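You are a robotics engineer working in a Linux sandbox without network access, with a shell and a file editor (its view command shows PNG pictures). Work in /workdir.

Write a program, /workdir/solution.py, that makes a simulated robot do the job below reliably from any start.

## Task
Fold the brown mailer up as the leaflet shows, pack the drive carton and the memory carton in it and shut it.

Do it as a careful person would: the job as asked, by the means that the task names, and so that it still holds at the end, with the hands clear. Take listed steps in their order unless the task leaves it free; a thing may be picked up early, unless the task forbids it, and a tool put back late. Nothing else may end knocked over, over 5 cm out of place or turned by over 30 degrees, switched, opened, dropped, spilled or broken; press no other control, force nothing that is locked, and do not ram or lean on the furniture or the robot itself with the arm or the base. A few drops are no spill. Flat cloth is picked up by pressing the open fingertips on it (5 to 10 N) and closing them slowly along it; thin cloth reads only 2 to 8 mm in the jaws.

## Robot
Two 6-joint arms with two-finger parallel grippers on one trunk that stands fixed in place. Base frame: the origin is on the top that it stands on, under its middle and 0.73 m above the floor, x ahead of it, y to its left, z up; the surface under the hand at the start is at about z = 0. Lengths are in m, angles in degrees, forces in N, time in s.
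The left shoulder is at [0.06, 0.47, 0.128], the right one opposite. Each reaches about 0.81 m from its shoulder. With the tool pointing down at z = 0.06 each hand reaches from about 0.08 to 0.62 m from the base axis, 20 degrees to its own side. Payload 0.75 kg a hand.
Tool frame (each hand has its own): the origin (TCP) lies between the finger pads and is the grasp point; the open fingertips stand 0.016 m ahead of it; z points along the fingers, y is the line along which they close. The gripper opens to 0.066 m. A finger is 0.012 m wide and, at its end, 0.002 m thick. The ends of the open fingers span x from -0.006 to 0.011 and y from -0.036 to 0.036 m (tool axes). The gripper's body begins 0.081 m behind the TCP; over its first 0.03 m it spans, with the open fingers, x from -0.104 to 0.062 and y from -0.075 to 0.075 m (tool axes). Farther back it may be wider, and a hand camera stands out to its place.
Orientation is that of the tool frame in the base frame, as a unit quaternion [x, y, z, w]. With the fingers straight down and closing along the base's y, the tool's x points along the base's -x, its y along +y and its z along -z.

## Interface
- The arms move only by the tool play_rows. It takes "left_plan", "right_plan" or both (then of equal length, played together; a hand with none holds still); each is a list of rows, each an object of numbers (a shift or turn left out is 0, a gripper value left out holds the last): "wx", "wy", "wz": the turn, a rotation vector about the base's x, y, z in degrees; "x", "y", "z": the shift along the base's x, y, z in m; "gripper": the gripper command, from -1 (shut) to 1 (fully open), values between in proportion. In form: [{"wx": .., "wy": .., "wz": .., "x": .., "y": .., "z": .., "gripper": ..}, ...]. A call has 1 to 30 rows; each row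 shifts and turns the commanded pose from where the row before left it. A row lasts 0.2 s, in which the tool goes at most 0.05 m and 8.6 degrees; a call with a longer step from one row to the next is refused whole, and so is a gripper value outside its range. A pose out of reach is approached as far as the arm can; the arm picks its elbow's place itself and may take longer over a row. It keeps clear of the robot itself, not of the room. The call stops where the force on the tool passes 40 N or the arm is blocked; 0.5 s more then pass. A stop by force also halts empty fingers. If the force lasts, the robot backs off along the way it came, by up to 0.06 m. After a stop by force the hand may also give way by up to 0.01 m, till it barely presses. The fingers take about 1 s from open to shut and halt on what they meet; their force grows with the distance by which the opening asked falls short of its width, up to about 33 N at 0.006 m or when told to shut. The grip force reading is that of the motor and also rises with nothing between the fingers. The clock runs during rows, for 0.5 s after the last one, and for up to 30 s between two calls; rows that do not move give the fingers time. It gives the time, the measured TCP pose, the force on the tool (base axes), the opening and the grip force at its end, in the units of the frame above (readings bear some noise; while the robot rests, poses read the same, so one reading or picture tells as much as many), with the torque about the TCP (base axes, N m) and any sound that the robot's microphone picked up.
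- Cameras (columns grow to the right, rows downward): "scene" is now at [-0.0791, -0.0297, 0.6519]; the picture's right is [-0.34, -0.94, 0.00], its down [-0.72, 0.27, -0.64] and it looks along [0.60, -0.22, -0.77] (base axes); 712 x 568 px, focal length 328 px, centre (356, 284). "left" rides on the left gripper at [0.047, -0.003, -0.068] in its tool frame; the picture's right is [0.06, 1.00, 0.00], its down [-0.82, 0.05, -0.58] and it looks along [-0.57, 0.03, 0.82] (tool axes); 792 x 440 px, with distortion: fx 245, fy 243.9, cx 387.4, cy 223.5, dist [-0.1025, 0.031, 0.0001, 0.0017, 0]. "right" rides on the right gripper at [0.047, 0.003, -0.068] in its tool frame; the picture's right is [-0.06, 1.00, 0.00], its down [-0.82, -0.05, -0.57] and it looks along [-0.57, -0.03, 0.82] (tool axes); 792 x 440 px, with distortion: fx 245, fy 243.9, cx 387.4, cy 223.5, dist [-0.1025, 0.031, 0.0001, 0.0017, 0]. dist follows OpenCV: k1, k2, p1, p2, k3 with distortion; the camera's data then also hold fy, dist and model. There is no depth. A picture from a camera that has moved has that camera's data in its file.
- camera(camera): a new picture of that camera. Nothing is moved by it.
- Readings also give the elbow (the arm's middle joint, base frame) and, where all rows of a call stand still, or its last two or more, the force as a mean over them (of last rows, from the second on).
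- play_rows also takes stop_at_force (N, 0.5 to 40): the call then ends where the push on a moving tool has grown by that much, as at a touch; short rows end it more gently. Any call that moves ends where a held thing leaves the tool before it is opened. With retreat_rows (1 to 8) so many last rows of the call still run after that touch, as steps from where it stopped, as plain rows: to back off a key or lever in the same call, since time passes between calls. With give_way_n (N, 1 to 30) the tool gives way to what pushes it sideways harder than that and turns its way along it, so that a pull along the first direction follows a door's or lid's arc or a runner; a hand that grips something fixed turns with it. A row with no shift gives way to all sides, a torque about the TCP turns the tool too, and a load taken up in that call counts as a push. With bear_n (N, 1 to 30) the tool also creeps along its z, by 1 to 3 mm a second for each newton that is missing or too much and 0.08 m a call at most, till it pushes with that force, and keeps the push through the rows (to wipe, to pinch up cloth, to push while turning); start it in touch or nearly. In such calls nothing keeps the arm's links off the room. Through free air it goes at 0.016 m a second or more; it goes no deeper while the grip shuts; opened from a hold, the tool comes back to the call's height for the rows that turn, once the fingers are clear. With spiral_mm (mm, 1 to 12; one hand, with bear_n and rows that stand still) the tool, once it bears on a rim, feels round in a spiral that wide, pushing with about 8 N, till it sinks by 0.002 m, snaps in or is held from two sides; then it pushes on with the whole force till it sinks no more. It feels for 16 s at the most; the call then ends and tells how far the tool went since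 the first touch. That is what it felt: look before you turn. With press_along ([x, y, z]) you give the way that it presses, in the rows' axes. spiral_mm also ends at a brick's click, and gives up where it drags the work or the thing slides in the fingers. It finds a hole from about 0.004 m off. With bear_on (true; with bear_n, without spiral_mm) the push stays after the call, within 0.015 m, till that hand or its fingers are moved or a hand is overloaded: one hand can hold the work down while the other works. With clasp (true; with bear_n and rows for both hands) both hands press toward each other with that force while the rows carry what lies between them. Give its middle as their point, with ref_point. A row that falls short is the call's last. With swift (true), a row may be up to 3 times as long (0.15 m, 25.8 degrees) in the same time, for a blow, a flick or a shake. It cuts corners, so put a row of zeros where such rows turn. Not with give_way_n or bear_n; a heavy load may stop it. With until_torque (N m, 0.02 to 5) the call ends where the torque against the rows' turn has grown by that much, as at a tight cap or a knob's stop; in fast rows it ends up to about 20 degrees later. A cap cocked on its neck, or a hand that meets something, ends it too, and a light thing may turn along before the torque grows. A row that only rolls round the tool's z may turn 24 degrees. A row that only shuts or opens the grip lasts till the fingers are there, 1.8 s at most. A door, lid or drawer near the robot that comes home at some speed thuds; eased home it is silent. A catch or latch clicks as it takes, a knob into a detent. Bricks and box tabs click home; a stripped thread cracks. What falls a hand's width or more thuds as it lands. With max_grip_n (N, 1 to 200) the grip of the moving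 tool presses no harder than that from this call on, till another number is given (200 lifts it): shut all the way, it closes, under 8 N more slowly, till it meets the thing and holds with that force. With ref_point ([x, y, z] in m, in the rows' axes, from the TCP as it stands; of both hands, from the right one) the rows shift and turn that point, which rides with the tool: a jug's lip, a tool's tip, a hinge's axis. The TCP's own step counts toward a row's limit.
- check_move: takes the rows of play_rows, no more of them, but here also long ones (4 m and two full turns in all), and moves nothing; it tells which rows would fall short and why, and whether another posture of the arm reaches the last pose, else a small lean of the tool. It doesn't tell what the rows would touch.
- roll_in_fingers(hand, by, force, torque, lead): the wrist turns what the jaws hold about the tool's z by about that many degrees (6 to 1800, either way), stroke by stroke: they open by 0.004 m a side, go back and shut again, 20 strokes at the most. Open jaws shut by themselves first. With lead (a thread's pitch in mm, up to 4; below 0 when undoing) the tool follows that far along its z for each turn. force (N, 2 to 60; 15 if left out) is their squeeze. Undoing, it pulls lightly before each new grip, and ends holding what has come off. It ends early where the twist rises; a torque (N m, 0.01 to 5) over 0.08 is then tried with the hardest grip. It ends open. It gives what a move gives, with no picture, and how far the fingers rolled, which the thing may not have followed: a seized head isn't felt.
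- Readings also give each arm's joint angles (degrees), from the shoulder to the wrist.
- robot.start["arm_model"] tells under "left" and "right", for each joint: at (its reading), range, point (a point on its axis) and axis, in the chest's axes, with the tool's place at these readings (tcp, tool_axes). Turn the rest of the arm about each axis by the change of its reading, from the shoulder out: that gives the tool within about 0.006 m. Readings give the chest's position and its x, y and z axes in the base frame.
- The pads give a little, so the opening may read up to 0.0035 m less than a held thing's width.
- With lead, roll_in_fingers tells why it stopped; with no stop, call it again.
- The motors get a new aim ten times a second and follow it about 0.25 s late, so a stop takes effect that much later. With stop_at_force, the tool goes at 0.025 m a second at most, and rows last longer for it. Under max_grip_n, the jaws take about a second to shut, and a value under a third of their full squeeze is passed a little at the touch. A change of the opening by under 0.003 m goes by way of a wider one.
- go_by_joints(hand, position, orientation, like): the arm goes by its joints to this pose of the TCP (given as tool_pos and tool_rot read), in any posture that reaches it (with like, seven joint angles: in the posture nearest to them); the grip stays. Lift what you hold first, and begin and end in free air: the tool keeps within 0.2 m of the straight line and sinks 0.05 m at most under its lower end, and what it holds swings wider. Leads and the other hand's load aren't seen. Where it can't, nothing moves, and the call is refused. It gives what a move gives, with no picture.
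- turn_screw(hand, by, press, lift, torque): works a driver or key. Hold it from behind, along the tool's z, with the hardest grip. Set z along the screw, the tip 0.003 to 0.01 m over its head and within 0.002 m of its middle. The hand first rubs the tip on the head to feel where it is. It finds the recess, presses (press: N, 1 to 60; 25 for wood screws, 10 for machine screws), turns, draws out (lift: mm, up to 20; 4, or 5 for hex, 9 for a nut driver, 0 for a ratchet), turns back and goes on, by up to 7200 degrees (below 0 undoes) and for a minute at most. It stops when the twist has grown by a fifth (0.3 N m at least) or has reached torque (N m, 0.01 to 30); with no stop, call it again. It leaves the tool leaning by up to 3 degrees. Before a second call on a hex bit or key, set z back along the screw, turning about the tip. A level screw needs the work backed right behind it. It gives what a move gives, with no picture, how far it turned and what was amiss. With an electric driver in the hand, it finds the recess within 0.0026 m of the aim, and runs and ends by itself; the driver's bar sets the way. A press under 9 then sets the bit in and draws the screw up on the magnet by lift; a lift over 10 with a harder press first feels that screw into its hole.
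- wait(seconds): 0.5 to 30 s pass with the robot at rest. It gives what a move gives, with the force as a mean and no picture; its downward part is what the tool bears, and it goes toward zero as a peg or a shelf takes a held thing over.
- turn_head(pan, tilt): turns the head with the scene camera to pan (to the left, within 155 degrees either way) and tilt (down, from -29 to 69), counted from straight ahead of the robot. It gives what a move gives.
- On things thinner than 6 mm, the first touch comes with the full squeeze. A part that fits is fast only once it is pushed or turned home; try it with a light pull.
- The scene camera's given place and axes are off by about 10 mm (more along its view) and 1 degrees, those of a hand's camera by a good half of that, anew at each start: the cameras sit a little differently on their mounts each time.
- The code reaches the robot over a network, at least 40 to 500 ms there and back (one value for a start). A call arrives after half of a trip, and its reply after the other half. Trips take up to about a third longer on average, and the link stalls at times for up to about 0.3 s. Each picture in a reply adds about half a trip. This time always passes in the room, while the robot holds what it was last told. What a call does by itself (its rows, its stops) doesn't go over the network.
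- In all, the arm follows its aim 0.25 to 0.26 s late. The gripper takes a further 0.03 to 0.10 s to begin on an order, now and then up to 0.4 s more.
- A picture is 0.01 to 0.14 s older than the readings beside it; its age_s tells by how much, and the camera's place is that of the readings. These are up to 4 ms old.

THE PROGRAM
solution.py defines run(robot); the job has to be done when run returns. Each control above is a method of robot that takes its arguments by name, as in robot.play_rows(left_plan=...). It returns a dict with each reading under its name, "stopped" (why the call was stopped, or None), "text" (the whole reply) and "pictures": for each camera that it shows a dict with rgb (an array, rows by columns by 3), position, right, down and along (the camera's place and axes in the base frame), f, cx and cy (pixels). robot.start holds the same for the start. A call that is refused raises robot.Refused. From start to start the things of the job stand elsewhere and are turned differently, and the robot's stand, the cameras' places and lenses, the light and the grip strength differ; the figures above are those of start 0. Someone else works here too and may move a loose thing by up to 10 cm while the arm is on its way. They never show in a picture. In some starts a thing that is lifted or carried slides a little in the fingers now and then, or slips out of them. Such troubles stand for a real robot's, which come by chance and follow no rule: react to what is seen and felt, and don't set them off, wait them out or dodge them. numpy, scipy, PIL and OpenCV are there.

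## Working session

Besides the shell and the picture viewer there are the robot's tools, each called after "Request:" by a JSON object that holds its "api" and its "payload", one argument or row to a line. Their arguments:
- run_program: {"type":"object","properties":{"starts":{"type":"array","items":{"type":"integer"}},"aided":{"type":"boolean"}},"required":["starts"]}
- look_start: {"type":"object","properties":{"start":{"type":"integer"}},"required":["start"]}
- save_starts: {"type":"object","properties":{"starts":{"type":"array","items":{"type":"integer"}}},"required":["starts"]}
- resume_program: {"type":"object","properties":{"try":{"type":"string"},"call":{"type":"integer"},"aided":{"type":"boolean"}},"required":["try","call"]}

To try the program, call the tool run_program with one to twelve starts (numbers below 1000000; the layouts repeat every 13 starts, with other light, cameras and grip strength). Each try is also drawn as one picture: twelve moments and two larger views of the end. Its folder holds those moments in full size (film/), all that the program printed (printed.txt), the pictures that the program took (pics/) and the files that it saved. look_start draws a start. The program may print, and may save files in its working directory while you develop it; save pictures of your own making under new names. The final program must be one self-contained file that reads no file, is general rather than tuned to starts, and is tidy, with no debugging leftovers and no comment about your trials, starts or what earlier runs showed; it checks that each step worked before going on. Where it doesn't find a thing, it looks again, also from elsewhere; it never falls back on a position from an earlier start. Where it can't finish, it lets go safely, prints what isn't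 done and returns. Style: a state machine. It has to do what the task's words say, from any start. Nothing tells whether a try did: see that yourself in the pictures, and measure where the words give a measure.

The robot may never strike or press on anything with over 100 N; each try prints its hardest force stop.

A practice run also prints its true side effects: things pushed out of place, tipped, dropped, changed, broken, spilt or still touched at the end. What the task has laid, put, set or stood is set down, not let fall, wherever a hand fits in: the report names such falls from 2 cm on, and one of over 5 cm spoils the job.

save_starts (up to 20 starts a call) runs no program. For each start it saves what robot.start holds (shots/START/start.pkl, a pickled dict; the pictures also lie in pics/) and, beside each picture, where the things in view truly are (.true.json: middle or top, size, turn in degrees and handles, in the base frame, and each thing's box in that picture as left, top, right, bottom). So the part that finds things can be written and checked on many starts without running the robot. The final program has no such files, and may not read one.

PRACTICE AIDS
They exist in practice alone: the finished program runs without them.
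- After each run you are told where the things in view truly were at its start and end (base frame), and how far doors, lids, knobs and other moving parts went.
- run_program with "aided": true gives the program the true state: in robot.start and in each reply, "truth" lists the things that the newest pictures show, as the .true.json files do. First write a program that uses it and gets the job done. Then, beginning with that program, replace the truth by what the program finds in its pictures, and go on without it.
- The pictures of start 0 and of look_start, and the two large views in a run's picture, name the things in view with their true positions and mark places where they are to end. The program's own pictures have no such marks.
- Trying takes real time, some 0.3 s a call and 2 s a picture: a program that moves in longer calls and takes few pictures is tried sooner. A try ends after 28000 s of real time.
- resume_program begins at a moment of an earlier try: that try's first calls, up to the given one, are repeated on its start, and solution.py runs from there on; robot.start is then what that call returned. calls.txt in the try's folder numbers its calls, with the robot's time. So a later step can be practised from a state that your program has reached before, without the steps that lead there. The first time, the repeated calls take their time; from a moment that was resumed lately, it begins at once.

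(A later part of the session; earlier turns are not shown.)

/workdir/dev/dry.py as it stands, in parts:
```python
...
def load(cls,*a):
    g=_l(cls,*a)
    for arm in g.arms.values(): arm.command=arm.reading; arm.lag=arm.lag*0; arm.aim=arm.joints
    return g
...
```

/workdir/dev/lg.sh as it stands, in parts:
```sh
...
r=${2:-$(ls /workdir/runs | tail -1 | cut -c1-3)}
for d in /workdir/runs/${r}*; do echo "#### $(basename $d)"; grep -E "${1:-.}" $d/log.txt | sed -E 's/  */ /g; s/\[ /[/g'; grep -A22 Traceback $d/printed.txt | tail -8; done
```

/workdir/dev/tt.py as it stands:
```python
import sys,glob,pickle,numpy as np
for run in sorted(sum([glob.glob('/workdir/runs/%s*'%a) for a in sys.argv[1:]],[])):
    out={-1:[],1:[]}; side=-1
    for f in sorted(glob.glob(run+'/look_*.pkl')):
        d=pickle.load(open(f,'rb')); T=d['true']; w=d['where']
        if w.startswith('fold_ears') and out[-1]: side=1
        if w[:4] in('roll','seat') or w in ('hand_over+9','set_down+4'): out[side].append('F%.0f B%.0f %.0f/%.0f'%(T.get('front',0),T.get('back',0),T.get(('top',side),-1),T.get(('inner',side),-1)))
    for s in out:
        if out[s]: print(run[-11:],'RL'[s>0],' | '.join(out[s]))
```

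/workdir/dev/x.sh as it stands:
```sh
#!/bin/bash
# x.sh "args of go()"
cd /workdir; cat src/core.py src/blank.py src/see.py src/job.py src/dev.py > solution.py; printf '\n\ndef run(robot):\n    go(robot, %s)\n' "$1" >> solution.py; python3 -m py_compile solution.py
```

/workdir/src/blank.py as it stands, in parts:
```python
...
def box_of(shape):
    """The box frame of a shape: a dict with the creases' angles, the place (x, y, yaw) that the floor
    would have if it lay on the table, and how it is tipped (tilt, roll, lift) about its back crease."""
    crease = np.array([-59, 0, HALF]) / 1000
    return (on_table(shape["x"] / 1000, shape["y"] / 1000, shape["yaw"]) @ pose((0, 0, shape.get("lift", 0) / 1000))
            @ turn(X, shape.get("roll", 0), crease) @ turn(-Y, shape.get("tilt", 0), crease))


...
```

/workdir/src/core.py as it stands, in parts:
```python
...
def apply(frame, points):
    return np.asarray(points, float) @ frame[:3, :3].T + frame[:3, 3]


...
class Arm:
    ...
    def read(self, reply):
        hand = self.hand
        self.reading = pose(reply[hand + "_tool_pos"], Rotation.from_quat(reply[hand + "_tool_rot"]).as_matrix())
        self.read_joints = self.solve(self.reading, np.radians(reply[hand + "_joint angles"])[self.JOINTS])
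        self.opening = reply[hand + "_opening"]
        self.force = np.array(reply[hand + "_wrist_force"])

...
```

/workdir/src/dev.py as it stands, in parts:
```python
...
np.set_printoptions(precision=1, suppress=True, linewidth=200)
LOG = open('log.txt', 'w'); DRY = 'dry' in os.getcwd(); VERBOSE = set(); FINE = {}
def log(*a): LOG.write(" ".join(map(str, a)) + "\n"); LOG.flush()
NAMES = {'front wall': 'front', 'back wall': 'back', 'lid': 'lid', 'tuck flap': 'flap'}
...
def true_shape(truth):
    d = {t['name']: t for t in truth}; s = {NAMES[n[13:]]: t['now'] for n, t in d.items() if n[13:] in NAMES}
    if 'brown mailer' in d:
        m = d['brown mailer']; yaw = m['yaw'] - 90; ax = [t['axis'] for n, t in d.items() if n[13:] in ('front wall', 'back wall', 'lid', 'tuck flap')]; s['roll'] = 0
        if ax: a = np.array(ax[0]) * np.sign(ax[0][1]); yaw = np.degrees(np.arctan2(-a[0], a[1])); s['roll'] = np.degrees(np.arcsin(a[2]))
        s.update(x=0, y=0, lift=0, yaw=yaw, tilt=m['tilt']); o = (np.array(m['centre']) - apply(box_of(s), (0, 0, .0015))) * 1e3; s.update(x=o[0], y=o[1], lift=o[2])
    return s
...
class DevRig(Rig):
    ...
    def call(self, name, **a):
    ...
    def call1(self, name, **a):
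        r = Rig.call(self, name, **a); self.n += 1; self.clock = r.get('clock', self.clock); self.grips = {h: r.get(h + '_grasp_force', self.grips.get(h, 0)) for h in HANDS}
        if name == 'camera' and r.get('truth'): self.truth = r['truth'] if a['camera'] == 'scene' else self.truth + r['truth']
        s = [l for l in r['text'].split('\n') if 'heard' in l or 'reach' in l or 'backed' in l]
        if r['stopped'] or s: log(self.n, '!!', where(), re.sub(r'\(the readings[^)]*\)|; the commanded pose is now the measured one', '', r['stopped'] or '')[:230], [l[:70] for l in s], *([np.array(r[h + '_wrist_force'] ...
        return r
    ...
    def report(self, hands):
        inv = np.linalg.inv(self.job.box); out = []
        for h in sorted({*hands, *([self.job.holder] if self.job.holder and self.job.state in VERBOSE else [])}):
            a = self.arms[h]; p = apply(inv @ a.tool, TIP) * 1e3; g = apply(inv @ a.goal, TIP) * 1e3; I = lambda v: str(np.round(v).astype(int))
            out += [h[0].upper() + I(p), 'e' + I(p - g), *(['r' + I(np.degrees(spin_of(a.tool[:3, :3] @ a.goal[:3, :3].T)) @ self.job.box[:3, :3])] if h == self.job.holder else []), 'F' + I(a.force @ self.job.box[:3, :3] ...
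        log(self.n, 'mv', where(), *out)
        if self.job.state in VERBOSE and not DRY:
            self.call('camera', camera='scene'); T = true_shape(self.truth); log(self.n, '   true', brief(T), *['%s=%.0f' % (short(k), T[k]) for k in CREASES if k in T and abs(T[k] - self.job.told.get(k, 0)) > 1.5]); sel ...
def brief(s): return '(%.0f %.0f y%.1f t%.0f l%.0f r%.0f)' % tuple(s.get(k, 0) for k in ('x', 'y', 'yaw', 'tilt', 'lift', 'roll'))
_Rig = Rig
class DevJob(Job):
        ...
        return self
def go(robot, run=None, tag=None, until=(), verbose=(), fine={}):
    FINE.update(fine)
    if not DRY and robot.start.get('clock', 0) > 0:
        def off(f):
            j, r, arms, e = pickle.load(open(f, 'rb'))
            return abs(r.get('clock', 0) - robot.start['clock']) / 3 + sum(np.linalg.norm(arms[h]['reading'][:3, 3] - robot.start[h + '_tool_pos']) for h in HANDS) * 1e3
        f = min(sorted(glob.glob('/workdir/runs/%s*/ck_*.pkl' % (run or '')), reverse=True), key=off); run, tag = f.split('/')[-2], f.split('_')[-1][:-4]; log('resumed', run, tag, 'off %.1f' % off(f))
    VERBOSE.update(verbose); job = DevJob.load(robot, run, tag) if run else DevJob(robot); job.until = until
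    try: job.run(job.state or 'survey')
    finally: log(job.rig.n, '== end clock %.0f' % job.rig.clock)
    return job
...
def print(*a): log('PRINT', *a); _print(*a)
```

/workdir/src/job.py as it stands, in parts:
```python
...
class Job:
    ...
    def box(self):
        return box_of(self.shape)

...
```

```bash
cd /workdir
python3 -c "
import json,glob
f=sorted(glob.glob('shots/0/pics/*scene.true.json'))[0]
d=json.load(open(f))
for t in (d if isinstance(d,list) else d.get('things',d)):
    if 'carton' in t['name'] or t['name'] in('brown mailer','brown mailer lid','brown mailer tuck flap'): print(t)
"; ls runs/088_start14/ck_* runs/088_start22/ck_* | tr '\n' ' '; grep -E "==" runs/088_start14/log.txt | tail -12; cat dev/dry.py
```

```text
{'name': 'brown mailer', 'centre': [0.326, 0.081, 0.002], 'size': [0.196, 0.118, 0.003], 'yaw': 98.0, 'tilt': 0, 'foot_top_z': [0.0, 0.003], 'box': [197, 317, 300, 399]}
{'name': 'drive carton', 'centre': [0.239, -0.296, 0.013], 'size': [0.104, 0.054, 0.018], 'yaw': -128.0, 'tilt': 0, 'foot_top_z': [0.004, 0.022], 'box': [395, 314, 445, 348]}
{'name': 'memory carton', 'centre': [0.318, -0.357, 0.013], 'size': [0.088, 0.046, 0.017], 'yaw': -128.0, 'tilt': 0, 'foot_top_z': [0.004, 0.021], 'box': [407, 285, 446, 311]}
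{'name': 'brown mailer lid', 'centre': [0.148, 0.055, 0.002], 'moves': 'turns', 'axis': [-0.15, 0.99, 0.0], 'pivot': [0.205, 0.064, 0.002], 'now': -0.0, 'shut_open': [90.0, 0.0], 'box': [224, 382, 333, 485]}
runs/088_start14/ck_0.pkl runs/088_start14/ck_106.pkl runs/088_start14/ck_120.pkl runs/088_start14/ck_137.pkl runs/088_start14/ck_152.pkl runs/088_start14/ck_163.pkl runs/088_start14/ck_167.pkl runs/088_start14/ck_185.pkl runs/088_start14/ck_193.pkl runs/088_start14/ck_206.pkl runs/088_start14/ck_208.pkl runs/088_start14/ck_212.pkl runs/088_start14/ck_22.pkl runs/088_start14/ck_232.pkl runs/088_start14/ck_237.pkl runs/088_start14/ck_242.pkl runs/088_start14/ck_258.pkl runs/088_start14/ck_271.pkl runs/088_start14/ck_282.pkl runs/088_start14/ck_294.pkl runs/088_start14/ck_296.pkl runs/088_start14/ck_306.pkl runs/088_start14/ck_330.pkl runs/088_start14/ck_341.pkl runs/088_start14/ck_346.pkl runs/088_start14/ck_348.pkl runs/088_start14/ck_35.pkl runs/088_start14/ck_354.pkl runs/088_start14/ck_359.pkl runs/088_start14/ck_361.pkl runs/088_start14/ck_367.pkl runs/088_start14/ck_372.pkl runs/088_start14/ck_374.pkl runs/088_start14/ck_379.pkl runs/088_start14/ck_384.pkl runs/088_start14/ck_386.pkl runs/088_start14/ck_392.pkl runs/088_start14/ck_397.pkl runs/088_start14/ck_399.pkl runs/088_start14/ck_405.pkl runs/088_start14/ck_45.pkl runs/088_start14/ck_60.pkl runs/088_start14/ck_67.pkl runs/088_start14/ck_73.pkl runs/088_start14/ck_83.pkl runs/088_start14/ck_91.pkl runs/088_start14/ck_97.pkl runs/088_start22/ck_0.pkl runs/088_start22/ck_102.pkl runs/088_start22/ck_123.pkl runs/088_start22/ck_135.pkl runs/088_start22/ck_150.pkl runs/088_start22/ck_152.pkl runs/088_start22/ck_159.pkl runs/088_start22/ck_179.pkl runs/088_start22/ck_184.pkl runs/088_start22/ck_189.pkl runs/088_start22/ck_196.pkl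 runs/088_start22/ck_210.pkl runs/088_start22/ck_22.pkl runs/088_start22/ck_223.pkl runs/088_start22/ck_239.pkl runs/088_start22/ck_252.pkl runs/088_start22/ck_254.pkl runs/088_start22/ck_267.pkl runs/088_start22/ck_289.pkl runs/088_start22/ck_29.pkl runs/088_start22/ck_40.pkl runs/088_start22/ck_54.pkl runs/088_start22/ck_61.pkl runs/088_start22/ck_75.pkl runs/088_start22/ck_91.pkl runs/088_start22/ck_98.pkl 372 == fetch clock 768
374 == take_wall clock 770
379 == recover clock 782
384 == press_tabs clock 789
384 == fetch clock 789
386 == take_wall clock 791
392 == recover clock 805
397 == press_tabs clock 812
397 == fetch clock 812
399 == take_wall clock 814
405 == give_up clock 828
409 == end clock 835
#!/usr/bin/env python3
"""dry run of solution.py on a perfect robot: reach, wrist singularity, hand clearance"""
import sys,os,pickle,glob,numpy as np
from scipy.spatial.transform import Rotation as Rot
os.makedirs('/tmp/dry',exist_ok=True); os.chdir('/tmp/dry'); sys.path.insert(0,'/workdir')
import solution as S
def hull(op):
    h=op/2
    parts=[]
    for s in (-1,1):
        parts.append(np.array([(x,s*y,z) for z,xs,ys in ((.016,(-.003,.009),(h,h+.002)),(-.06,(-.028,.028),(h,h+.034))) for x in xs for y in ys]))
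    box=lambda xs,ys,zs: np.array([(x,y,z) for x in xs for y in ys for z in zs])
    parts+=[box((-.02,.02),(-.075,.075),(-.072,-.108)),box((-.125,-.07),(-.023,.023),(-.08,-.135)),box((.03,.062),(-.012,.012),(-.06,-.09)),box((-.035,.035),(-.035,.035),(-.108,-.26))]
    return parts
def cloud(op):
    u=np.linspace(0,1,5); W=np.array([[a*b*c for a in (1-i,i) for b in (1-j,j) for c in (1-k,k)] for i in u for j in u for k in u])
    return np.concatenate([W@p for p in hull(op)])
from scipy.spatial import cKDTree
PN=['f-','f+','rail','d405','cam','wrist']
import cv2
G=[(i,(x/1e3,y/1e3,.0015)) for i,p in enumerate(S.PANELS.values()) for x in range(-294,123,5) for y in range(-230,231,5) if cv2.pointPolygonTest(np.float32(p[3]),(x,y),False)>=0]
GP=np.array([g[0] for g in G]); GX=np.array([g[1] for g in G])
class Dry:
    Refused=RuntimeError
    def __init__(s): s.start=pickle.load(open('/workdir/shots/8/start.pkl','rb')); s.rig=None
    def __getattr__(s,n): return lambda **a: dict(text='',stopped=None,pictures={a.get('camera'):None})
def call(self,name,**a):
    self.n+=1
    if name=='play_rows':
        rows={h:a.get(h+'_plan') for h in S.HANDS}; n=max(len(r or []) for r in rows.values()); pitch={}; extra=set(); Fr=S.frames_of(self.job.shape); tree=cKDTree(np.einsum('nij,nj->ni',Fr[GP,:3,:3],GX)+Fr[GP,:3,3]); gap=1; low={}; elb={}
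        for h in S.HANDS:
            arm=self.arms[h]
            if not hasattr(arm,'sim'): arm.sim=arm.reading.copy()
        for i in range(n):
            C={}
            for h in S.HANDS:
                arm=self.arms[h]
                if rows[h]:
                    r=rows[h][i]; g=lambda *k: np.array([r.get(x,0.) for x in k])
                    arm.sim=S.pose(arm.sim[:3,3]+g('x','y','z'),S.spin(np.radians(g('wx','wy','wz')))@arm.sim[:3,:3])
                    if 'gripper' in r: arm.opening=(r['gripper']+1)/2*.066
                    arm.read_joints=arm.solve(arm.sim,arm.read_joints); arm.reading=arm.chain(arm.read_joints)[0]
                    pitch[h]=min(pitch.get(h,999),abs(np.degrees(arm.read_joints[4])))
                q=arm.read_joints; ey=abs(S.apply(S.turn(arm.axes[0],np.degrees(q[0]-arm.zero[0]),arm.points[0])@S.turn(arm.axes[1],np.degrees(q[1]-arm.zero[1]),arm.points[1]),arm.points[2])[1])*1e3
                if rows[h]: elb[h]=max(elb.get(h,0),ey)
                C[h]=S.apply(arm.tool,cloud(arm.opening)); low[h]=min(low.get(h,1),C[h][250:,2].min())
            if self.job.holder: self.arms[self.job.holder].force=np.array([0,0,1.2*self.job.sink])
            for h in S.HANDS:
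                if rows[h]:
                    dp=(np.hypot(C[h][:,0],C[h][:,1])-.03).min()
                    if dp<.025: extra.add('%s post'%h)
                    if self.job.state in ('fold_ears','raise_side','roll_inner','press_tabs','fetch','stow','fold_wings','fold_flap','shut_lid','grip_front') and h!=self.job.holder or S.where().startswith('park'):
                        d,j=tree.query(C[h][250:]); k=d.argmin()
                        if d[k]<.007: extra.add('%s.%s/%s'%(h[0],PN[2+k//125],S.short(list(S.PANELS)[GP[j[k]]])))
            d,j=cKDTree(C['left']).query(C['right']); k=d.argmin()
            if d[k]<gap: gap=d[k]; who='L.%s/R.%s row %d/%d'%(PN[j[k]//125],PN[k//125],i,n)
        w=sorted(extra)
        for h in pitch:
            arm=self.arms[h]; q=np.degrees(arm.read_joints); m=np.minimum(q-np.degrees(arm.range[:,0]),np.degrees(arm.range[:,1])-q)
            if elb[h]>497: w.append('%s elbow %.0f'%(h,elb[h]))
            if pitch[h]<14: w.append('%s pitch %.0f'%(h,pitch[h]))
            if m.min()<5 or q[2]>165: w.append('%s limit %s'%(h,q.round()))
            if low[h]<.012: w.append('%s body low %.0f'%(h,low[h]*1e3))
        if gap<float(os.environ.get('GAP',.02)): w.append('gap %.0f %s'%(gap*1e3,who))
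        if w: S.log(self.n,'WARN',S.where(),*w)
    return dict(text='',stopped=None,pictures={a.get('camera'):None})
S.DevRig.call=call; S.Arm.FRICTION=S.Arm.FRICTION*0; S.require=lambda c,p:None
LAY=dict(x=331,y=2,yaw=-7.7) if len(sys.argv)<3 else dict(zip(('x','y','yaw'),map(float,sys.argv[2:5])))
S.Eyes.view=lambda s,n: type('V',(),{})(); S.Eyes.register=lambda *a:0; S.Eyes.calibrate=lambda s,v,b:dict(LAY); S.hunt_shape=lambda *a:[dict(LAY)]; S.agreement=lambda *a:1
S.find_carton=lambda v,c,*a: S.on_table(*{'d':(.315,-.391),'m':(.216,-.375)}['dm'[c.hue<100]],81); S.Job.in_box=lambda s,c,p: s.state=='stow'; S.Job.is_loaded=lambda s: s.load is not None
S.brown_cover=lambda v,s,e:-abs(s[e]-80); S.DevJob.save=lambda s:None; S.Job.flap_in_hand=lambda s:100
_l=S.DevJob.load.__func__
def load(cls,*a):
    g=_l(cls,*a)
    for arm in g.arms.values(): arm.command=arm.reading; arm.lag=arm.lag*0; arm.aim=arm.joints
    return g
S.DevJob.load=classmethod(load)
S.run(Dry()); print(open('log.txt').read() if sys.argv[1:2]==['v'] else ''.join(l for l in open('log.txt') if 'WARN' in l or 'PRINT' in l) or 'ok')
```

```bash
cd /workdir; cp src/job.py dev/job_088.py; python3 - <<'E'
p='src/dev.py'; s=open(p).read()
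s=s.replace("""        s = [l for l in r['text'].split('\\n') if 'heard' in l""","""        if name == 'camera' and r.get('truth') and self.job.state not in ('survey',) and 'left wall' not in self.job.to_do:
            T = true_shape(r['truth'])
            for t in r['truth']:
                if 'carton' in t['name'] and 'x' in T:
                    p = np.r_[apply(np.linalg.inv(box_of(T)), t['centre']) * 1e3, (t['yaw'] - T['yaw'] + 90) % 180 - 90, t['tilt']]
                    if abs(p[1]) < 90 and np.abs(p - self.job.told.get(t['name'], 0)).max() > 1.4: self.job.told[t['name']] = p; log(self.n, '   carton', t['name'][:3], p.round().astype(int))
        s = [l for l in r['text'].split('\\n') if 'heard' in l""")
s=s.replace("""            self.call('camera', camera='scene'); T = true_shape(self.truth); log(""","""            self.call('camera', camera='scene')
            for h in CAMS: self.call('camera', camera=h)
            T = true_shape(self.truth); log(""")
s=s.replace("FINE = {}\n","FINE = {}; CAMS = []\n").replace("verbose=(), fine={}):\n    FINE.update(fine)","verbose=(), fine={}, cams=()):\n    FINE.update(fine); CAMS.extend(cams)")
open(p,'w').write(s)
E
dev/x.sh "until=('recover',), verbose=('fold_wings','fold_flap','shut_lid'), cams=('left',)"; du -sh runs; df -h /workdir | tail -1
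```

```text
2.1G	runs
/dev/vda        252G  3.6G   78G   5% /
```

Request:
{"api": "resume_program", "payload": {
  "try": "088_start14",
  "call": 296,
  "aided": true
}}

```text
start 14: the program ran to its end; ended at 613 s after 1 calls; force stops 2, the hardest at 47 N; side effects: none; picture: runs/089_start14/film.png
truly, at the start (base frame, m): brown mailer middle [0.221, 0.018, 0.002], turned 58.0 degrees; drive carton middle [0.23, -0.295, 0.013], turned -134.0 degrees; brown mailer inside top [0.218, 0.02, 0.003], turned 58.0 degrees; memory carton middle [0.302, -0.365, 0.013], turned -134.0 degrees; order tray middle [0.266, -0.33, 0.006], turned -134.0 degrees; brown mailer right inner wall middle [0.327, 0.187, 0.002], turned to 0.0 degrees (shut 90.0, open 0.0); brown mailer right wall top middle [0.309, 0.158, 0.002], turned to 0.0 degrees (shut 90.0, open 0.0); brown mailer left front ear middle [0.232, -0.132, 0.002], turned to -0.0 degrees (shut 90.0, open 0.0); brown mailer right back ear middle [0.21, 0.168, 0.002], turned to 0.0 degrees (shut 90.0, open 0.0); brown mailer right outer wall middle [0.29, 0.128, 0.002], turned to -0.0 degrees (shut 90.0, open 0.0); brown mailer left inner wall middle [0.115, -0.15, 0.002], turned to 0.0 degrees (shut 90.0, open 0.0); brown mailer right lid wing middle [0.127, 0.208, 0.002], turned to 0.0 degrees (shut 90.0, open 0.0); brown mailer left wall top middle [0.133, -0.121, 0.002], turned to 0.0 degrees (shut 90.0, open 0.0); brown mailer left outer wall middle [0.152, -0.092, 0.002], turned to -0.0 degrees (shut 90.0, open 0.0); brown mailer right front ear middle [0.361, 0.074, 0.002], turned to -0.0 degrees (shut 90.0, open 0.0)
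truly, at the end (base frame, m): brown mailer middle [0.224, 0.069, 0.002], turned 99.0 degrees; drive carton middle [0.235, -0.297, 0.013], turned -136.0 degrees; brown mailer inside top [0.22, 0.068, 0.003], turned 99.0 degrees; memory carton middle [0.305, -0.369, 0.013], turned -136.0 degrees; brown mailer right front ear middle [0.282, 0.196, 0.03], turned to 36.5 degrees (shut 90.0, open 0.0); brown mailer right inner wall middle [0.191, 0.265, 0.002], turned to -0.1 degrees (shut 90.0, open 0.0); brown mailer right wall top middle [0.197, 0.231, 0.002], turned to 1.0 degrees (shut 90.0, open 0.0); brown mailer right outer wall middle [0.203, 0.197, 0.002], turned to 0.0 degrees (shut 90.0, open 0.0); order tray middle [0.27, -0.333, 0.006], turned -136.0 degrees; brown mailer left inner wall middle [0.256, -0.128, 0.002], turned to 0.1 degrees (shut 90.0, open 0.0); brown mailer front wall middle [0.309, 0.083, 0.016], turned to 28.3 degrees (shut 90.0, open 0.0); brown mailer right back ear middle [0.116, 0.174, 0.002], turned to 0.3 degrees (shut 90.0, open 0.0); brown mailer left wall top middle [0.251, -0.094, 0.002], turned to 0.3 degrees (shut 90.0, open 0.0); brown mailer left front ear middle [0.328, -0.037, 0.016], turned to 0.1 degrees (shut 90.0, open 0.0); brown mailer left outer wall middle [0.245, -0.06, 0.002], turned to 0.0 degrees (shut 90.0, open 0.0); brown mailer left back ear middle [0.155, -0.065, 0.002], turned to 0.3 degrees (shut 90.0, open 0.0)
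truly, parts that move: brown mailer right inner wall turns from 90 (shut) to 0 (open) degrees: 0 at the start, -0.1 to 0 on the way, -0.1 at the end; brown mailer right wall top turns from 90 (shut) to 0 (open) degrees: 0 at the start, 0 to 1.5 on the way, 1 at the end; brown mailer left front ear turns from 90 (shut) to 0 (open) degrees: -0 at the start, -0 to 0.1 on the way, 0.1 at the end; brown mailer right back ear turns from 90 (shut) to 0 (open) degrees: 0 at the start, 0 to 0.3 on the way, 0.3 at the end; brown mailer right outer wall turns from 90 (shut) to 0 (open) degrees: -0 at the start, -0.1 to 0.7 on the way, 0 at the end; brown mailer left inner wall turns from 90 (shut) to 0 (open) degrees: 0 at the start, 0 to 0.1 on the way, 0.1 at the end; brown mailer right lid wing turns from 90 (shut) to 0 (open) degrees: 0 at the start, 0 to 0.1 on the way, 0.1 at the end; brown mailer left wall top turns from 90 (shut) to 0 (open) degrees: 0 at the start, 0 to 0.9 on the way, 0.3 at the end
fold_wings: the mailer is not seen
Not done: lid
```

```bash
cd /workdir; for d in runs/087* runs/088*; do echo "$d $(awk '/== fold_wings/{print "wings at",$1; exit} /!!/&&!/heard/{printf "%s:%s ",$1,$3} /PRINT/{printf "P "}' $d/log.txt)"; done; head -30 runs/088_start22/calls.txt | cut -c1-120
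```

```text
runs/087_start10 184:roll_inner+18 wings at 267
runs/087_start11 P 
runs/087_start2 32:align+19 34:align+20 63:raise_front+12 64:raise_front+12 65:raise_front+12 P 
runs/087_start3 139:roll_inner+18 180:roll_inner+17 P 
runs/087_start4 28:align+20 29:align+20 30:align+20 P 
runs/087_start6 110:roll_inner+17 156:roll_inner+17 160:roll_inner+18 P 
runs/087_start7 114:roll_inner+6 P 
runs/087_start9 30:align+20 31:align+20 32:align+20 P 
runs/088_start13 65:grip_front+6 66:grip_front+6 123:roll_inner+15 124:roll_inner+15 179:roll_inner+17 P 253:withdraw+7 wings at 284
runs/088_start14 52:raise_front+14 65:grip_front+6 P 81:align+22 P 92:withdraw+5 115:grip_front+6 116:grip_front+6 117:grip_front+6 178:roll_inner+18 184:seat_tabs+8 wings at 296
runs/088_start15 P 83:align+22 P P P P P 
runs/088_start17 53:raise_front+14 66:grip_front+6 121:roll_inner+15 122:roll_inner+15 175:roll_inner+17 wings at 254
runs/088_start18 63:grip_front+6 64:grip_front+6 122:roll_inner+15 138:hand_over+5 175:roll_inner+15 178:roll_inner+17 180:roll_inner+17 P wings at 318
runs/088_start20 134:roll_inner+15 141:roll_inner+18 185:roll_inner+17 186:roll_inner+17 189:roll_inner+18 P wings at 283
runs/088_start22 110:roll_inner+15 111:roll_inner+15 173:roll_inner+18 wings at 254
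runs/088_start24 84:grip_front+6 145:seat_tabs+8 150:hand_over+5 187:roll_inner+15 194:roll_inner+18 wings at 271
runs/088_start25 60:grip_front+6 107:roll_inner+6 109:roll_inner+6 110:roll_inner+6 111:roll_inner+6 P 137:seat_tabs+8 179:roll_inner+17 P P P P P P 
runs/088_start29 64:grip_front+6 P 67:withdraw+5 78:align+22 P 90:withdraw+5 112:grip_front+6 169:roll_inner+15 170:roll_inner+15 171:roll_inner+15 172:roll_inner+15 175:roll_inner+17 176:roll_inner+17 177:roll_inner+17 178:roll_inner+17 179:roll_inner+17 P 190:roll_inner+6 191:roll_inner+6 192:roll_inner+6 193:roll_inner+6 203:roll_inner+17 204:roll_inner+17 205:roll_inner+17 P 207:withdraw+7 208:withdraw+7 209:withdraw+7 P 210:withdraw+7 211:withdraw+7 212:withdraw+7 P 213:withdraw+7 214:withdraw+7 215:withdraw+7 P 216:withdraw+7 217:withdraw+7 218:withdraw+8 223:withdraw+7 224:withdraw+7 225:withdraw+8 P 
1 5.5 s play_rows
2 7.0 s turn_head
3 7.4 s camera
4 15.3 s play_rows
5 15.7 s camera
6 17.6 s camera
7 21.3 s play_rows
8 21.7 s camera
9 22.8 s camera
10 27.9 s play_rows
11 28.3 s camera
12 29.0 s camera
13 33.1 s play_rows
14 33.5 s camera
15 34.2 s camera
16 38.5 s play_rows
17 38.9 s camera
18 39.6 s camera
19 42.5 s play_rows
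20 42.8 s camera
21 43.5 s camera
22 48.0 s play_rows
23 66.3 s camera
24 71.5 s play_rows
25 72.6 s play_rows
26 73.0 s camera
27 76.1 s play_rows
28 78.8 s play_rows
29 79.1 s camera
30 83.8 s play_rows
```

```bash
cd /workdir; rm -rf runs/089*; for s in 13 14 15 17 18 20 22 24 25 29; do echo "#### $s"; grep -E "grip_front\+[4-9]|grip_front:|raise_front\+2[01]" runs/088_start$s/log.txt | sed -E 's/  */ /g; s/\[ /[/g' | cut -c1-200 | head -12; done
```

```text
#### 13
58 mv raise_front+20 R[2 -25 36] e[2 0 -4] F[-3 0 -9] o0.0
59 mv raise_front+21 L[80 130 121] e[0 0 1] F[-7 11 -4] o29.9 R[-40 -190 136] e[0 0 6] F[11 10 0] o0.0
62 mv grip_front+4 L[86 66 63] e[0 -2 1] F[-7 11 2] o65.9
63 look grip_front+4 fit 1.14 (261 65 y14.2 t0 l0 r0) err [1 0 0] [0 0 0]
64 mv grip_front+5 L[86 46 19] e[0 1 1] F[-6 11 3] o65.9
65 !! grip_front+6 stopped in row 6 (left hand): the held thing left the tool [] [-7.3 5.7 -2.4] [-1.4 -1.2 -1.5]
66 !! grip_front+6 stopped in row 2 (left hand): the held thing left the tool [] [1.1 -2.6 0.4] [-1.5 -0.4 -1.2]
67 mv grip_front+6 L[59 45 11] e[2 0 -5] F[2 -1 6] o10.6/3
68 mv grip_front+7 L[58 46 11] e[1 1 -5] F[-2 1 6] o3.3/9
69 look grip_front+9 fit 1.12 (257 66 y12.6 t0 l0 r0) err [1 -1 0] [0 0 0] F=85/90
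#### 14
58 mv raise_front+20 R[1 -23 42] e[1 2 2] F[-3 -1 -9] o0.0
59 mv raise_front+21 L[76 129 121] e[-4 -1 1] F[-8 11 -6] o29.9 R[-42 -190 135] e[-2 0 5] F[11 10 0] o0.0
62 mv grip_front+4 L[87 68 63] e[1 0 0] F[-7 10 1] o66.0
63 look grip_front+4 fit 1.07 (258 64 y10.5 t0 l0 r0) err [0 1 0] [0 0 0]
64 mv grip_front+5 L[88 46 22] e[2 1 4] F[-8 11 3] o66.0
65 !! grip_front+6 stopped in row 8 (left hand): the held thing left the tool [] [-0.5 -0.4 1.7] [-2. -1.7 -1.4]
66 mv grip_front+6 L[65 48 31] e[8 3 15] F[0 -1 20] o14.9
67 mv grip_front+7 L[64 48 31] e[7 3 15] F[1 2 25] o13.9
PRINT grip_front: the front wall is not gripped
85 mv grip_front+4 L[87 66 62] e[1 -1 -1] F[2 0 -9] o66.0
86 look grip_front+4 fit 1.06 (265 64 y12.0 t0 l0 r0) err [0 0 0] [0 0 0] F=35/38
88 mv grip_front+4 L[87 68 62] e[1 1 0] F[-9 13 0] o66.0
#### 15
64 mv raise_front+20 R[0 -26 32] e[0 -1 -8] F[-2 -1 -9] o0.0
65 mv raise_front+21 L[82 128 120] e[2 -2 0] F[-8 11 -3] o29.8 R[-42 -191 136] e[-2 -1 6] F[10 10 0] o0.0
68 mv grip_front+4 L[87 65 64] e[1 -2 1] F[-5 7 -2] o66.1
69 look grip_front+4 fit 1.15 (268 62 y8.8 t0 l0 r0) err [1 0 0] [0 0 0]
70 mv grip_front+5 L[86 45 19] e[0 0 1] F[-7 11 3] o66.1
71 mv grip_front+6 L[68 41 37] e[11 -4 21] F[13 -9 13] o15.5
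72 mv grip_front+7 L[66 41 38] e[9 -4 22] F[10 -4 18] o13.5
PRINT grip_front: the front wall is not gripped
89 mv grip_front+4 L[88 66 65] e[2 -1 2] F[0 1 -10] o65.7
90 look grip_front+4 fit 1.16 (257 61 y10.6 t0 l0 r0) err [1 0 0] [0 0 0]
92 mv grip_front+4 L[86 67 62] e[0 0 -1] F[-6 8 2] o65.7
93 mv grip_front+5 L[86 46 18] e[0 1 0] F[-6 10 4] o65.7
#### 17
59 mv raise_front+20 R[1 -24 41] e[1 1 1] F[0 1 -9] o0.0
60 mv raise_front+21 L[77 131 119] e[-3 1 -1] F[-9 12 -6] o29.8 R[-41 -191 133] e[-1 -1 3] F[11 10 -1] o0.0
63 mv grip_front+4 L[87 67 63] e[1 -1 0] F[-7 13 0] o65.8
64 look grip_front+4 fit 1.04 (268 49 y12.5 t0 l0 r0) err [0 0 0] [0 0 0]
65 mv grip_front+5 L[86 47 19] e[0 2 1] F[-7 12 4] o65.8
66 !! grip_front+6 stopped in row 7 (left hand): the held thing left the tool [] [-7.7 6.6 -1.4] [-0.7 -0.5 -0.3]
67 mv grip_front+6 L[62 49 16] e[5 4 0] F[-5 6 4] o9.9/4
68 mv grip_front+7 L[62 49 16] e[5 3 0] F[-3 4 4] o1.8/33
69 look grip_front+9 fit 1.05 (270 54 y12.9 t0 l0 r0) err [0 0 0] [0 0 0] F=89/89
#### 18
54 mv raise_front+20 R[1 -25 32] e[1 0 -8] F[-1 0 -9] o0.0
55 mv raise_front+21 L[82 132 119] e[2 2 -1] F[-8 12 -4] o30.1 R[-42 -192 135] e[-2 -2 5] F[11 11 -1] o0.0
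60 mv grip_front+4 L[88 67 63] e[2 0 0] F[-2 -1 -11] o66.0
61 look grip_front+4 fit 1.14 (258 73 y16.1 t0 l0 r0) err [1 0 0] [0 0 0]
62 mv grip_front+5 L[86 46 20] e[0 1 2] F[-5 12 4] o66.0
63 !! grip_front+6 stopped in row 7 (left hand): the held thing left the tool [] [-6.8 4.8 -4.2] [-0.7 -1.1 -0.4]
64 !! grip_front+6 stopped in row 6 (left hand): the held thing left the tool [] [-4.8 3.7 -3.4] [1.6 4. 3.2]
65 mv grip_front+6 L[61 41 16] e[4 -4 0] F[-3 9 2] o12.3
66 mv grip_front+7 L[61 40 16] e[4 -5 0] F[-1 3 4] o3.3/9
67 look grip_front+9 fit 1.12 (258 71 y15.3 t0 l0 r0) err [0 -1 0] [0 0 0] F=86/89
#### 20
70 mv raise_front+20 R[-1 -26 35] e[-1 -1 -5] F[-1 1 -9] o0.0
71 mv raise_front+21 L[84 128 119] e[4 -2 -1] F[-8 11 -4] o29.9 R[-39 -193 135] e[1 -3 5] F[10 10 -1] o0.0
74 mv grip_front+4 L[86 70 62] e[0 2 -1] F[-7 10 -2] o65.8
75 look grip_front+4 fit 1.10 (252 59 y13.2 t0 l0 r0) err [1 0 0] [0 0 0]
76 mv grip_front+5 L[86 44 20] e[0 -1 2] F[-5 11 2] o65.8
77 mv grip_front+6 L[58 46 17] e[1 1 1] F[7 -13 -1] o12.2
78 mv grip_front+7 L[56 46 17] e[-1 1 1] F[3 -7 -3] o2.8/14
79 look grip_front+9 fit 1.07 (245 60 y12.6 t0 l0 r0) err [0 0 0] [0 0 0] F=85/89
#### 22
52 mv raise_front+20 R[-1 -24 33] e[-1 1 -7] F[0 1 -8] o0.0
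53 mv raise_front+21 L[80 131 120] e[0 1 0] F[-5 10 -4] o30.1 R[-40 -194 134] e[0 -4 4] F[13 8 -1] o0.0
56 mv grip_front+4 L[86 69 63] e[0 1 0] F[-4 11 2] o65.9
57 look grip_front+4 fit 1.13 (248 62 y21.0 t0 l0 r0) err [0 0 0] [0 0 0]
58 mv grip_front+5 L[87 45 18] e[1 0 0] F[-3 11 5] o65.9
59 mv grip_front+6 L[57 45 19] e[0 0 3] F[4 -10 1] o12.7
60 mv grip_front+7 L[54 44 19] e[-3 -1 3] F[1 -10 1] o2.6/21
61 look grip_front+9 fit 1.12 (240 60 y20.1 t0 l0 r0) err [1 0 0] [0 0 0] F=86/89
#### 24
75 mv raise_front+20 R[1 -24 36] e[1 1 -4] F[-2 -2 -10] o0.1
76 mv raise_front+21 L[81 131 118] e[1 1 -2] F[-9 11 -4] o30.2 R[-40 -191 135] e[0 -1 5] F[11 12 0] o0.1
81 mv grip_front+4 L[88 66 64] e[2 -1 1] F[-1 -1 -10] o66.1
82 look grip_front+4 fit 1.10 (262 59 y9.6 t0 l0 r0) err [0 0 0] [0 0 0]
83 mv grip_front+5 L[86 47 21] e[0 2 3] F[-6 11 3] o66.1
84 !! grip_front+6 stopped in row 7 (left hand): the held thing left the tool [] [-7.6 5.7 -1.5] [0.4 0.3 -0.1]
85 mv grip_front+6 L[63 37 23] e[6 -8 7] F[-8 12 5] o13.2
86 mv grip_front+7 L[62 36 23] e[5 -9 7] F[-7 9 6] o2.9/14
87 look grip_front+9 fit 1.10 (264 54 y7.3 t0 l0 r0) err [0 0 0] [0 0 0] F=86/89
#### 25
53 mv raise_front+20 R[2 -24 42] e[2 1 2] F[-2 0 -9] o0.1
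54 mv raise_front+21 L[81 129 122] e[1 -1 2] F[-9 12 -5] o30.0 R[-41 -192 132] e[-1 -2 2] F[11 8 -1] o0.1
57 mv grip_front+4 L[87 67 62] e[1 -1 -1] F[-7 13 1] o66.1
58 look grip_front+4 fit 1.09 (251 59 y15.2 t0 l0 r0) err [0 0 0] [0 0 0]
59 mv grip_front+5 L[86 46 18] e[0 1 0] F[-6 12 3] o66.1
60 !! grip_front+6 stopped in row 7 (left hand): the held thing left the tool [] [-5.1 2.7 -1.6] [-1.3 -1.7 -0.6]
61 mv grip_front+6 L[62 41 21] e[5 -4 5] F[-6 14 0] o12.1
62 mv grip_front+7 L[61 40 21] e[4 -5 5] F[-3 6 4] o2.2/30
63 look grip_front+9 fit 1.09 (253 56 y14.1 t0 l0 r0) err [1 0 -3] [0 2 0] F=87/89
#### 29
55 mv raise_front+20 R[-1 -25 37] e[-1 0 -3] F[-2 -1 -10] o0.0
56 mv raise_front+21 L[80 130 121] e[0 0 1] F[-8 11 -3] o30.0 R[-42 -191 135] e[-2 -1 5] F[12 10 2] o0.0
61 mv grip_front+4 L[87 66 65] e[1 -2 3] F[2 -1 -8] o65.9
62 look grip_front+4 fit 0.99 (267 59 y9.8 t0 l0 r0) err [0 0 0] [0 0 0]
63 mv grip_front+5 L[87 45 21] e[1 0 3] F[-4 6 4] o65.9
64 !! grip_front+6 stopped in row 8 (left hand): the held thing left the tool [] [-2.6 2.4 2.5] [0.9 2.3 1.6]
65 mv grip_front+6 L[67 36 37] e[10 -9 21] F[-7 19 24] o15.4
66 mv grip_front+7 L[67 35 37] e[10 -10 21] F[-6 15 26] o15.0
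PRINT grip_front: the front wall is not gripped
84 mv grip_front+4 L[89 66 66] e[3 -2 3] F[1 1 -7] o66.1
85 look grip_front+4 fit 1.03 (259 57 y10.5 t0 l0 r0) err [0 0 0] [0 0 0]
86 mv grip_front+4 L[84 67 62] e[-2 -1 0] F[-9 9 -1] o66.1
```

```bash
cd /workdir; python3 dev/tt.py 088; show(){ awk "/== $2/{c++} c>=$3{print; n++} n>$4{exit}" runs/$1/log.txt | sed -E 's/  */ /g; s/\[ /[/g' | cut -c1-210; }; echo; show 088_start25 lay_back 1 42
```

```text
088_start13 R F82 B91 3/2 | F82 B91 69/16 | F83 B91 83/56 | F83 B91 69/111 | F83 B90 74/106
088_start13 L F0 B89 5/3 | F83 B0 76/11 | F0 B89 83/34 | F0 B90 70/109
088_start14 R F84 B90 6/4 | F85 B90 74/10 | F86 B90 97/24 | F85 B91 69/109 | F84 B91 80/100
088_start14 L F0 B90 5/3 | F0 B90 73/10 | F0 B90 88/30 | F0 B90 69/109
088_start17 R F86 B89 8/4 | F86 B89 80/10 | F85 B90 97/28 | F84 B91 71/110 | F84 B91 81/99
088_start17 L F0 B91 6/3 | F0 B90 75/10 | F0 B90 88/32 | F0 B90 70/108
088_start18 R F82 B91 3/2 | F82 B91 68/19 | F83 B90 80/53 | F83 B91 69/111 | F83 B89 70/110
088_start18 L F0 B90 7/5 | F0 B90 75/17 | F83 B90 82/66 | F0 B90 70/108
088_start20 R F85 B90 7/4 | F85 B91 75/10 | F86 B90 98/26 | F84 B91 81/100 | F84 B91 81/99
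088_start20 L F0 B90 6/4 | F0 B90 73/10 | F0 B90 88/35 | F0 B90 78/101
088_start22 R F84 B90 8/4 | F85 B90 76/10 | F88 B90 93/29 | F89 B91 69/110 | F84 B91 81/99
088_start22 L F0 B91 9/6 | F0 B91 72/11 | F0 B91 88/27 | F0 B91 70/109
088_start24 R F87 B90 6/3 | F87 B90 81/10 | F87 B90 100/33 | F88 B91 69/109 | F84 B91 80/100
088_start24 L F0 B90 6/5 | F0 B90 79/10 | F84 B0 89/54 | F0 B90 77/104
088_start25 R F79 B88 10/6 | F78 B91 66/31 | F78 B91 55/78 | F81 B91 54/122 | F82 B89 60/120
088_start25 L F0 B89 4/3 | F0 B89 65/20 | F0 B89 67/54 | F82 B88 63/116
088_start29 R F84 B88 10/5 | F84 B91 89/9 | F84 B87 88/44 | F79 B77 52/47 | F77 B82 52/47 | F80 B82 53/47 | F86 B77 65/46

90 == lay_back clock 219
91 mv lay_back+3 L[109 42 99] e[5 -2 -5] r[0 0 -1] F[12 -11 -1] o1.9/30
92 mv lay_back+4 L[38 36 80] e[6 -7 0] r[-1 -1 -1] F[6 -3 3] o1.9/30
93 mv lay_back+5 L[53 36 12] e[10 -7 -4] r[-2 -2 0] F[11 0 0] o1.9/30
94 look lay_back+6 fit 1.17 (424 53 y1.8 t92 l-3 r0) err [-2 0 -2] [1 1 0] F=74/75 B=93/91 r.S=-4/0
95 mv lay_back+8 L[66 43 19] e[10 -8 -5] r[-2 -2 0] F[11 -2 -2] o1.9/30
96 mv lay_back+8 L[63 42 18] e[14 -8 -6] r[-2 -2 0] F[14 0 -1] o1.9/30
97 mv lay_back+9 L[63 42 -10] e[13 -8 -8] r[-1 -2 1] F[-4 4 2] o1.9/30
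98 mv lay_back+9 L[62 41 16] e[21 -9 -4] r[-2 -3 1] F[15 -5 -3] o1.9/29
99 look lay_back+9 fit 1.23 (423 51 y1.3 t78 l-3 r-0) err [-3 1 -2] [0 2 0] F=82/83 B=80/77
100 mv lay_back+9 L[65 42 24] e[18 -9 -5] r[-2 -2 1] F[-1 4 2] o1.9/30
101 mv lay_back+9 L[62 42 18] e[24 -9 -5] r[-2 -4 1] F[19 -4 -1] o1.9/30
102 look lay_back+9 fit 1.21 (423 50 y1.6 t80 l-3 r0) err [-3 0 -1] [0 1 0]
102 == raise_side clock 245
103 mv raise_side+9 R[32 -199 -26] e[-3 1 -1] F[5 0 -2] o0.0
104 mv raise_side+11 R[38 -105 83] e[1 1 -3] F[-2 -11 9] o0.0
105 mv raise_side+13 R[32 -173 72] e[-3 2 2] F[0 8 -11] o0.0
106 look raise_side+14 fit 1.21 (423 50 y1.6 t80 l-3 r0) err [-3 -1 -1] [0 1 0] r.S=45/45
106 == roll_inner clock 256
107 !! roll_inner+6 ['right hand out of reach, approached as far as the arm can: row 15 (row']
109 !! roll_inner+6 stopped in row 6 (right hand): the force on the tool passed its limit at 40 N [] [-0.1 0.4 -0.4] [-1.1 -2.4 0.7]
110 !! roll_inner+6 stopped in row 3 (right hand): the force on the tool passed its limit at 44 N [] [-1.7 -1.2 -1.6] [-0.1 -3.4 0.5]
111 !! roll_inner+6 stopped in row 2 (right hand): the force on the tool passed its limit at 40 N [] [-0.4 0.3 -1.5] [1.6 -2.1 2.1]
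111 mv roll_inner+6 R[-80 -267 173] e[0 0 0] F[2 -2 -1] o57.1
PRINT roll_inner: a hand does not get where it should: stopped in row 2 (right hand): the force on the tool passed its limit at 40 N
111 == recover clock 271
112 mv withdraw+7 R[188 -193 398] e[114 102 186] F[-7 2 -1] o61.3
113 mv withdraw+8 R[117 -330 121] e[2 0 -1] F[-9 -7 6] o61.3
114 look recover+6 fit 1.16 (422 48 y1.5 t79 l-2 r0) err [-1 -1 0] [0 2 0] r.S=41/45
114 == raise_side clock 279
116 mv raise_side+9 R[33 -199 -26] e[-2 1 -1] F[-7 0 -2] o0.0
117 mv raise_side+11 R[38 -105 85] e[1 2 -2] F[-1 -12 10] o0.0
118 mv raise_side+13 R[30 -174 72] e[-5 1 2] F[-1 10 -11] o0.0
119 look raise_side+14 fit 1.18 (423 48 y1.4 t80 l-2 r0) err [-2 -1 0] [0 1 0] r.S=45/46
119 == roll_inner clock 292
121 mv roll_inner+6 R[-1 -191 43] e[1 1 1] F[7 2 0] o49.2
122 mv roll_inner+10 R[1 -118 72] e[3 3 -2] F[5 -12 3] o49.3
123 mv roll_inner+12 L[66 47 40] e[7 3 -7] r[1 0 1] F[10 0 -4] o1.9/30
124 look roll_inner+12 fit 1.18 (433 53 y2.9 t92 l0 r-0) err [-7 1 -3] [1 2 -2] B=88/90 r.fe=90/90 r.be=90/90 r.S=90/89 r.top=10/4 r.in=6/3
125 mv roll_inner+13 R[-6 -77 56] e[-1 0 -3] F[6 -18 6] o51.8
126 look roll_inner+14 fit 1.15 (434 54 y2.8 t94 l1 r-0) err [-4 0 -1] [0 2 0] Lid=5/3 r.fe=98/90 r.top=66/65 r.in=31/17
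127 mv roll_inner+15 R[-9 -80 29] e[3 2 -1] F[7 -17 12] o36.6
128 look roll_inner+16 fit 1.17 (436 67 y9.6 t93 l0 r-0) err [-3 -1 0] [0 1 0] r.fe=94/90 r.top=55/79 r.in=78/39
```

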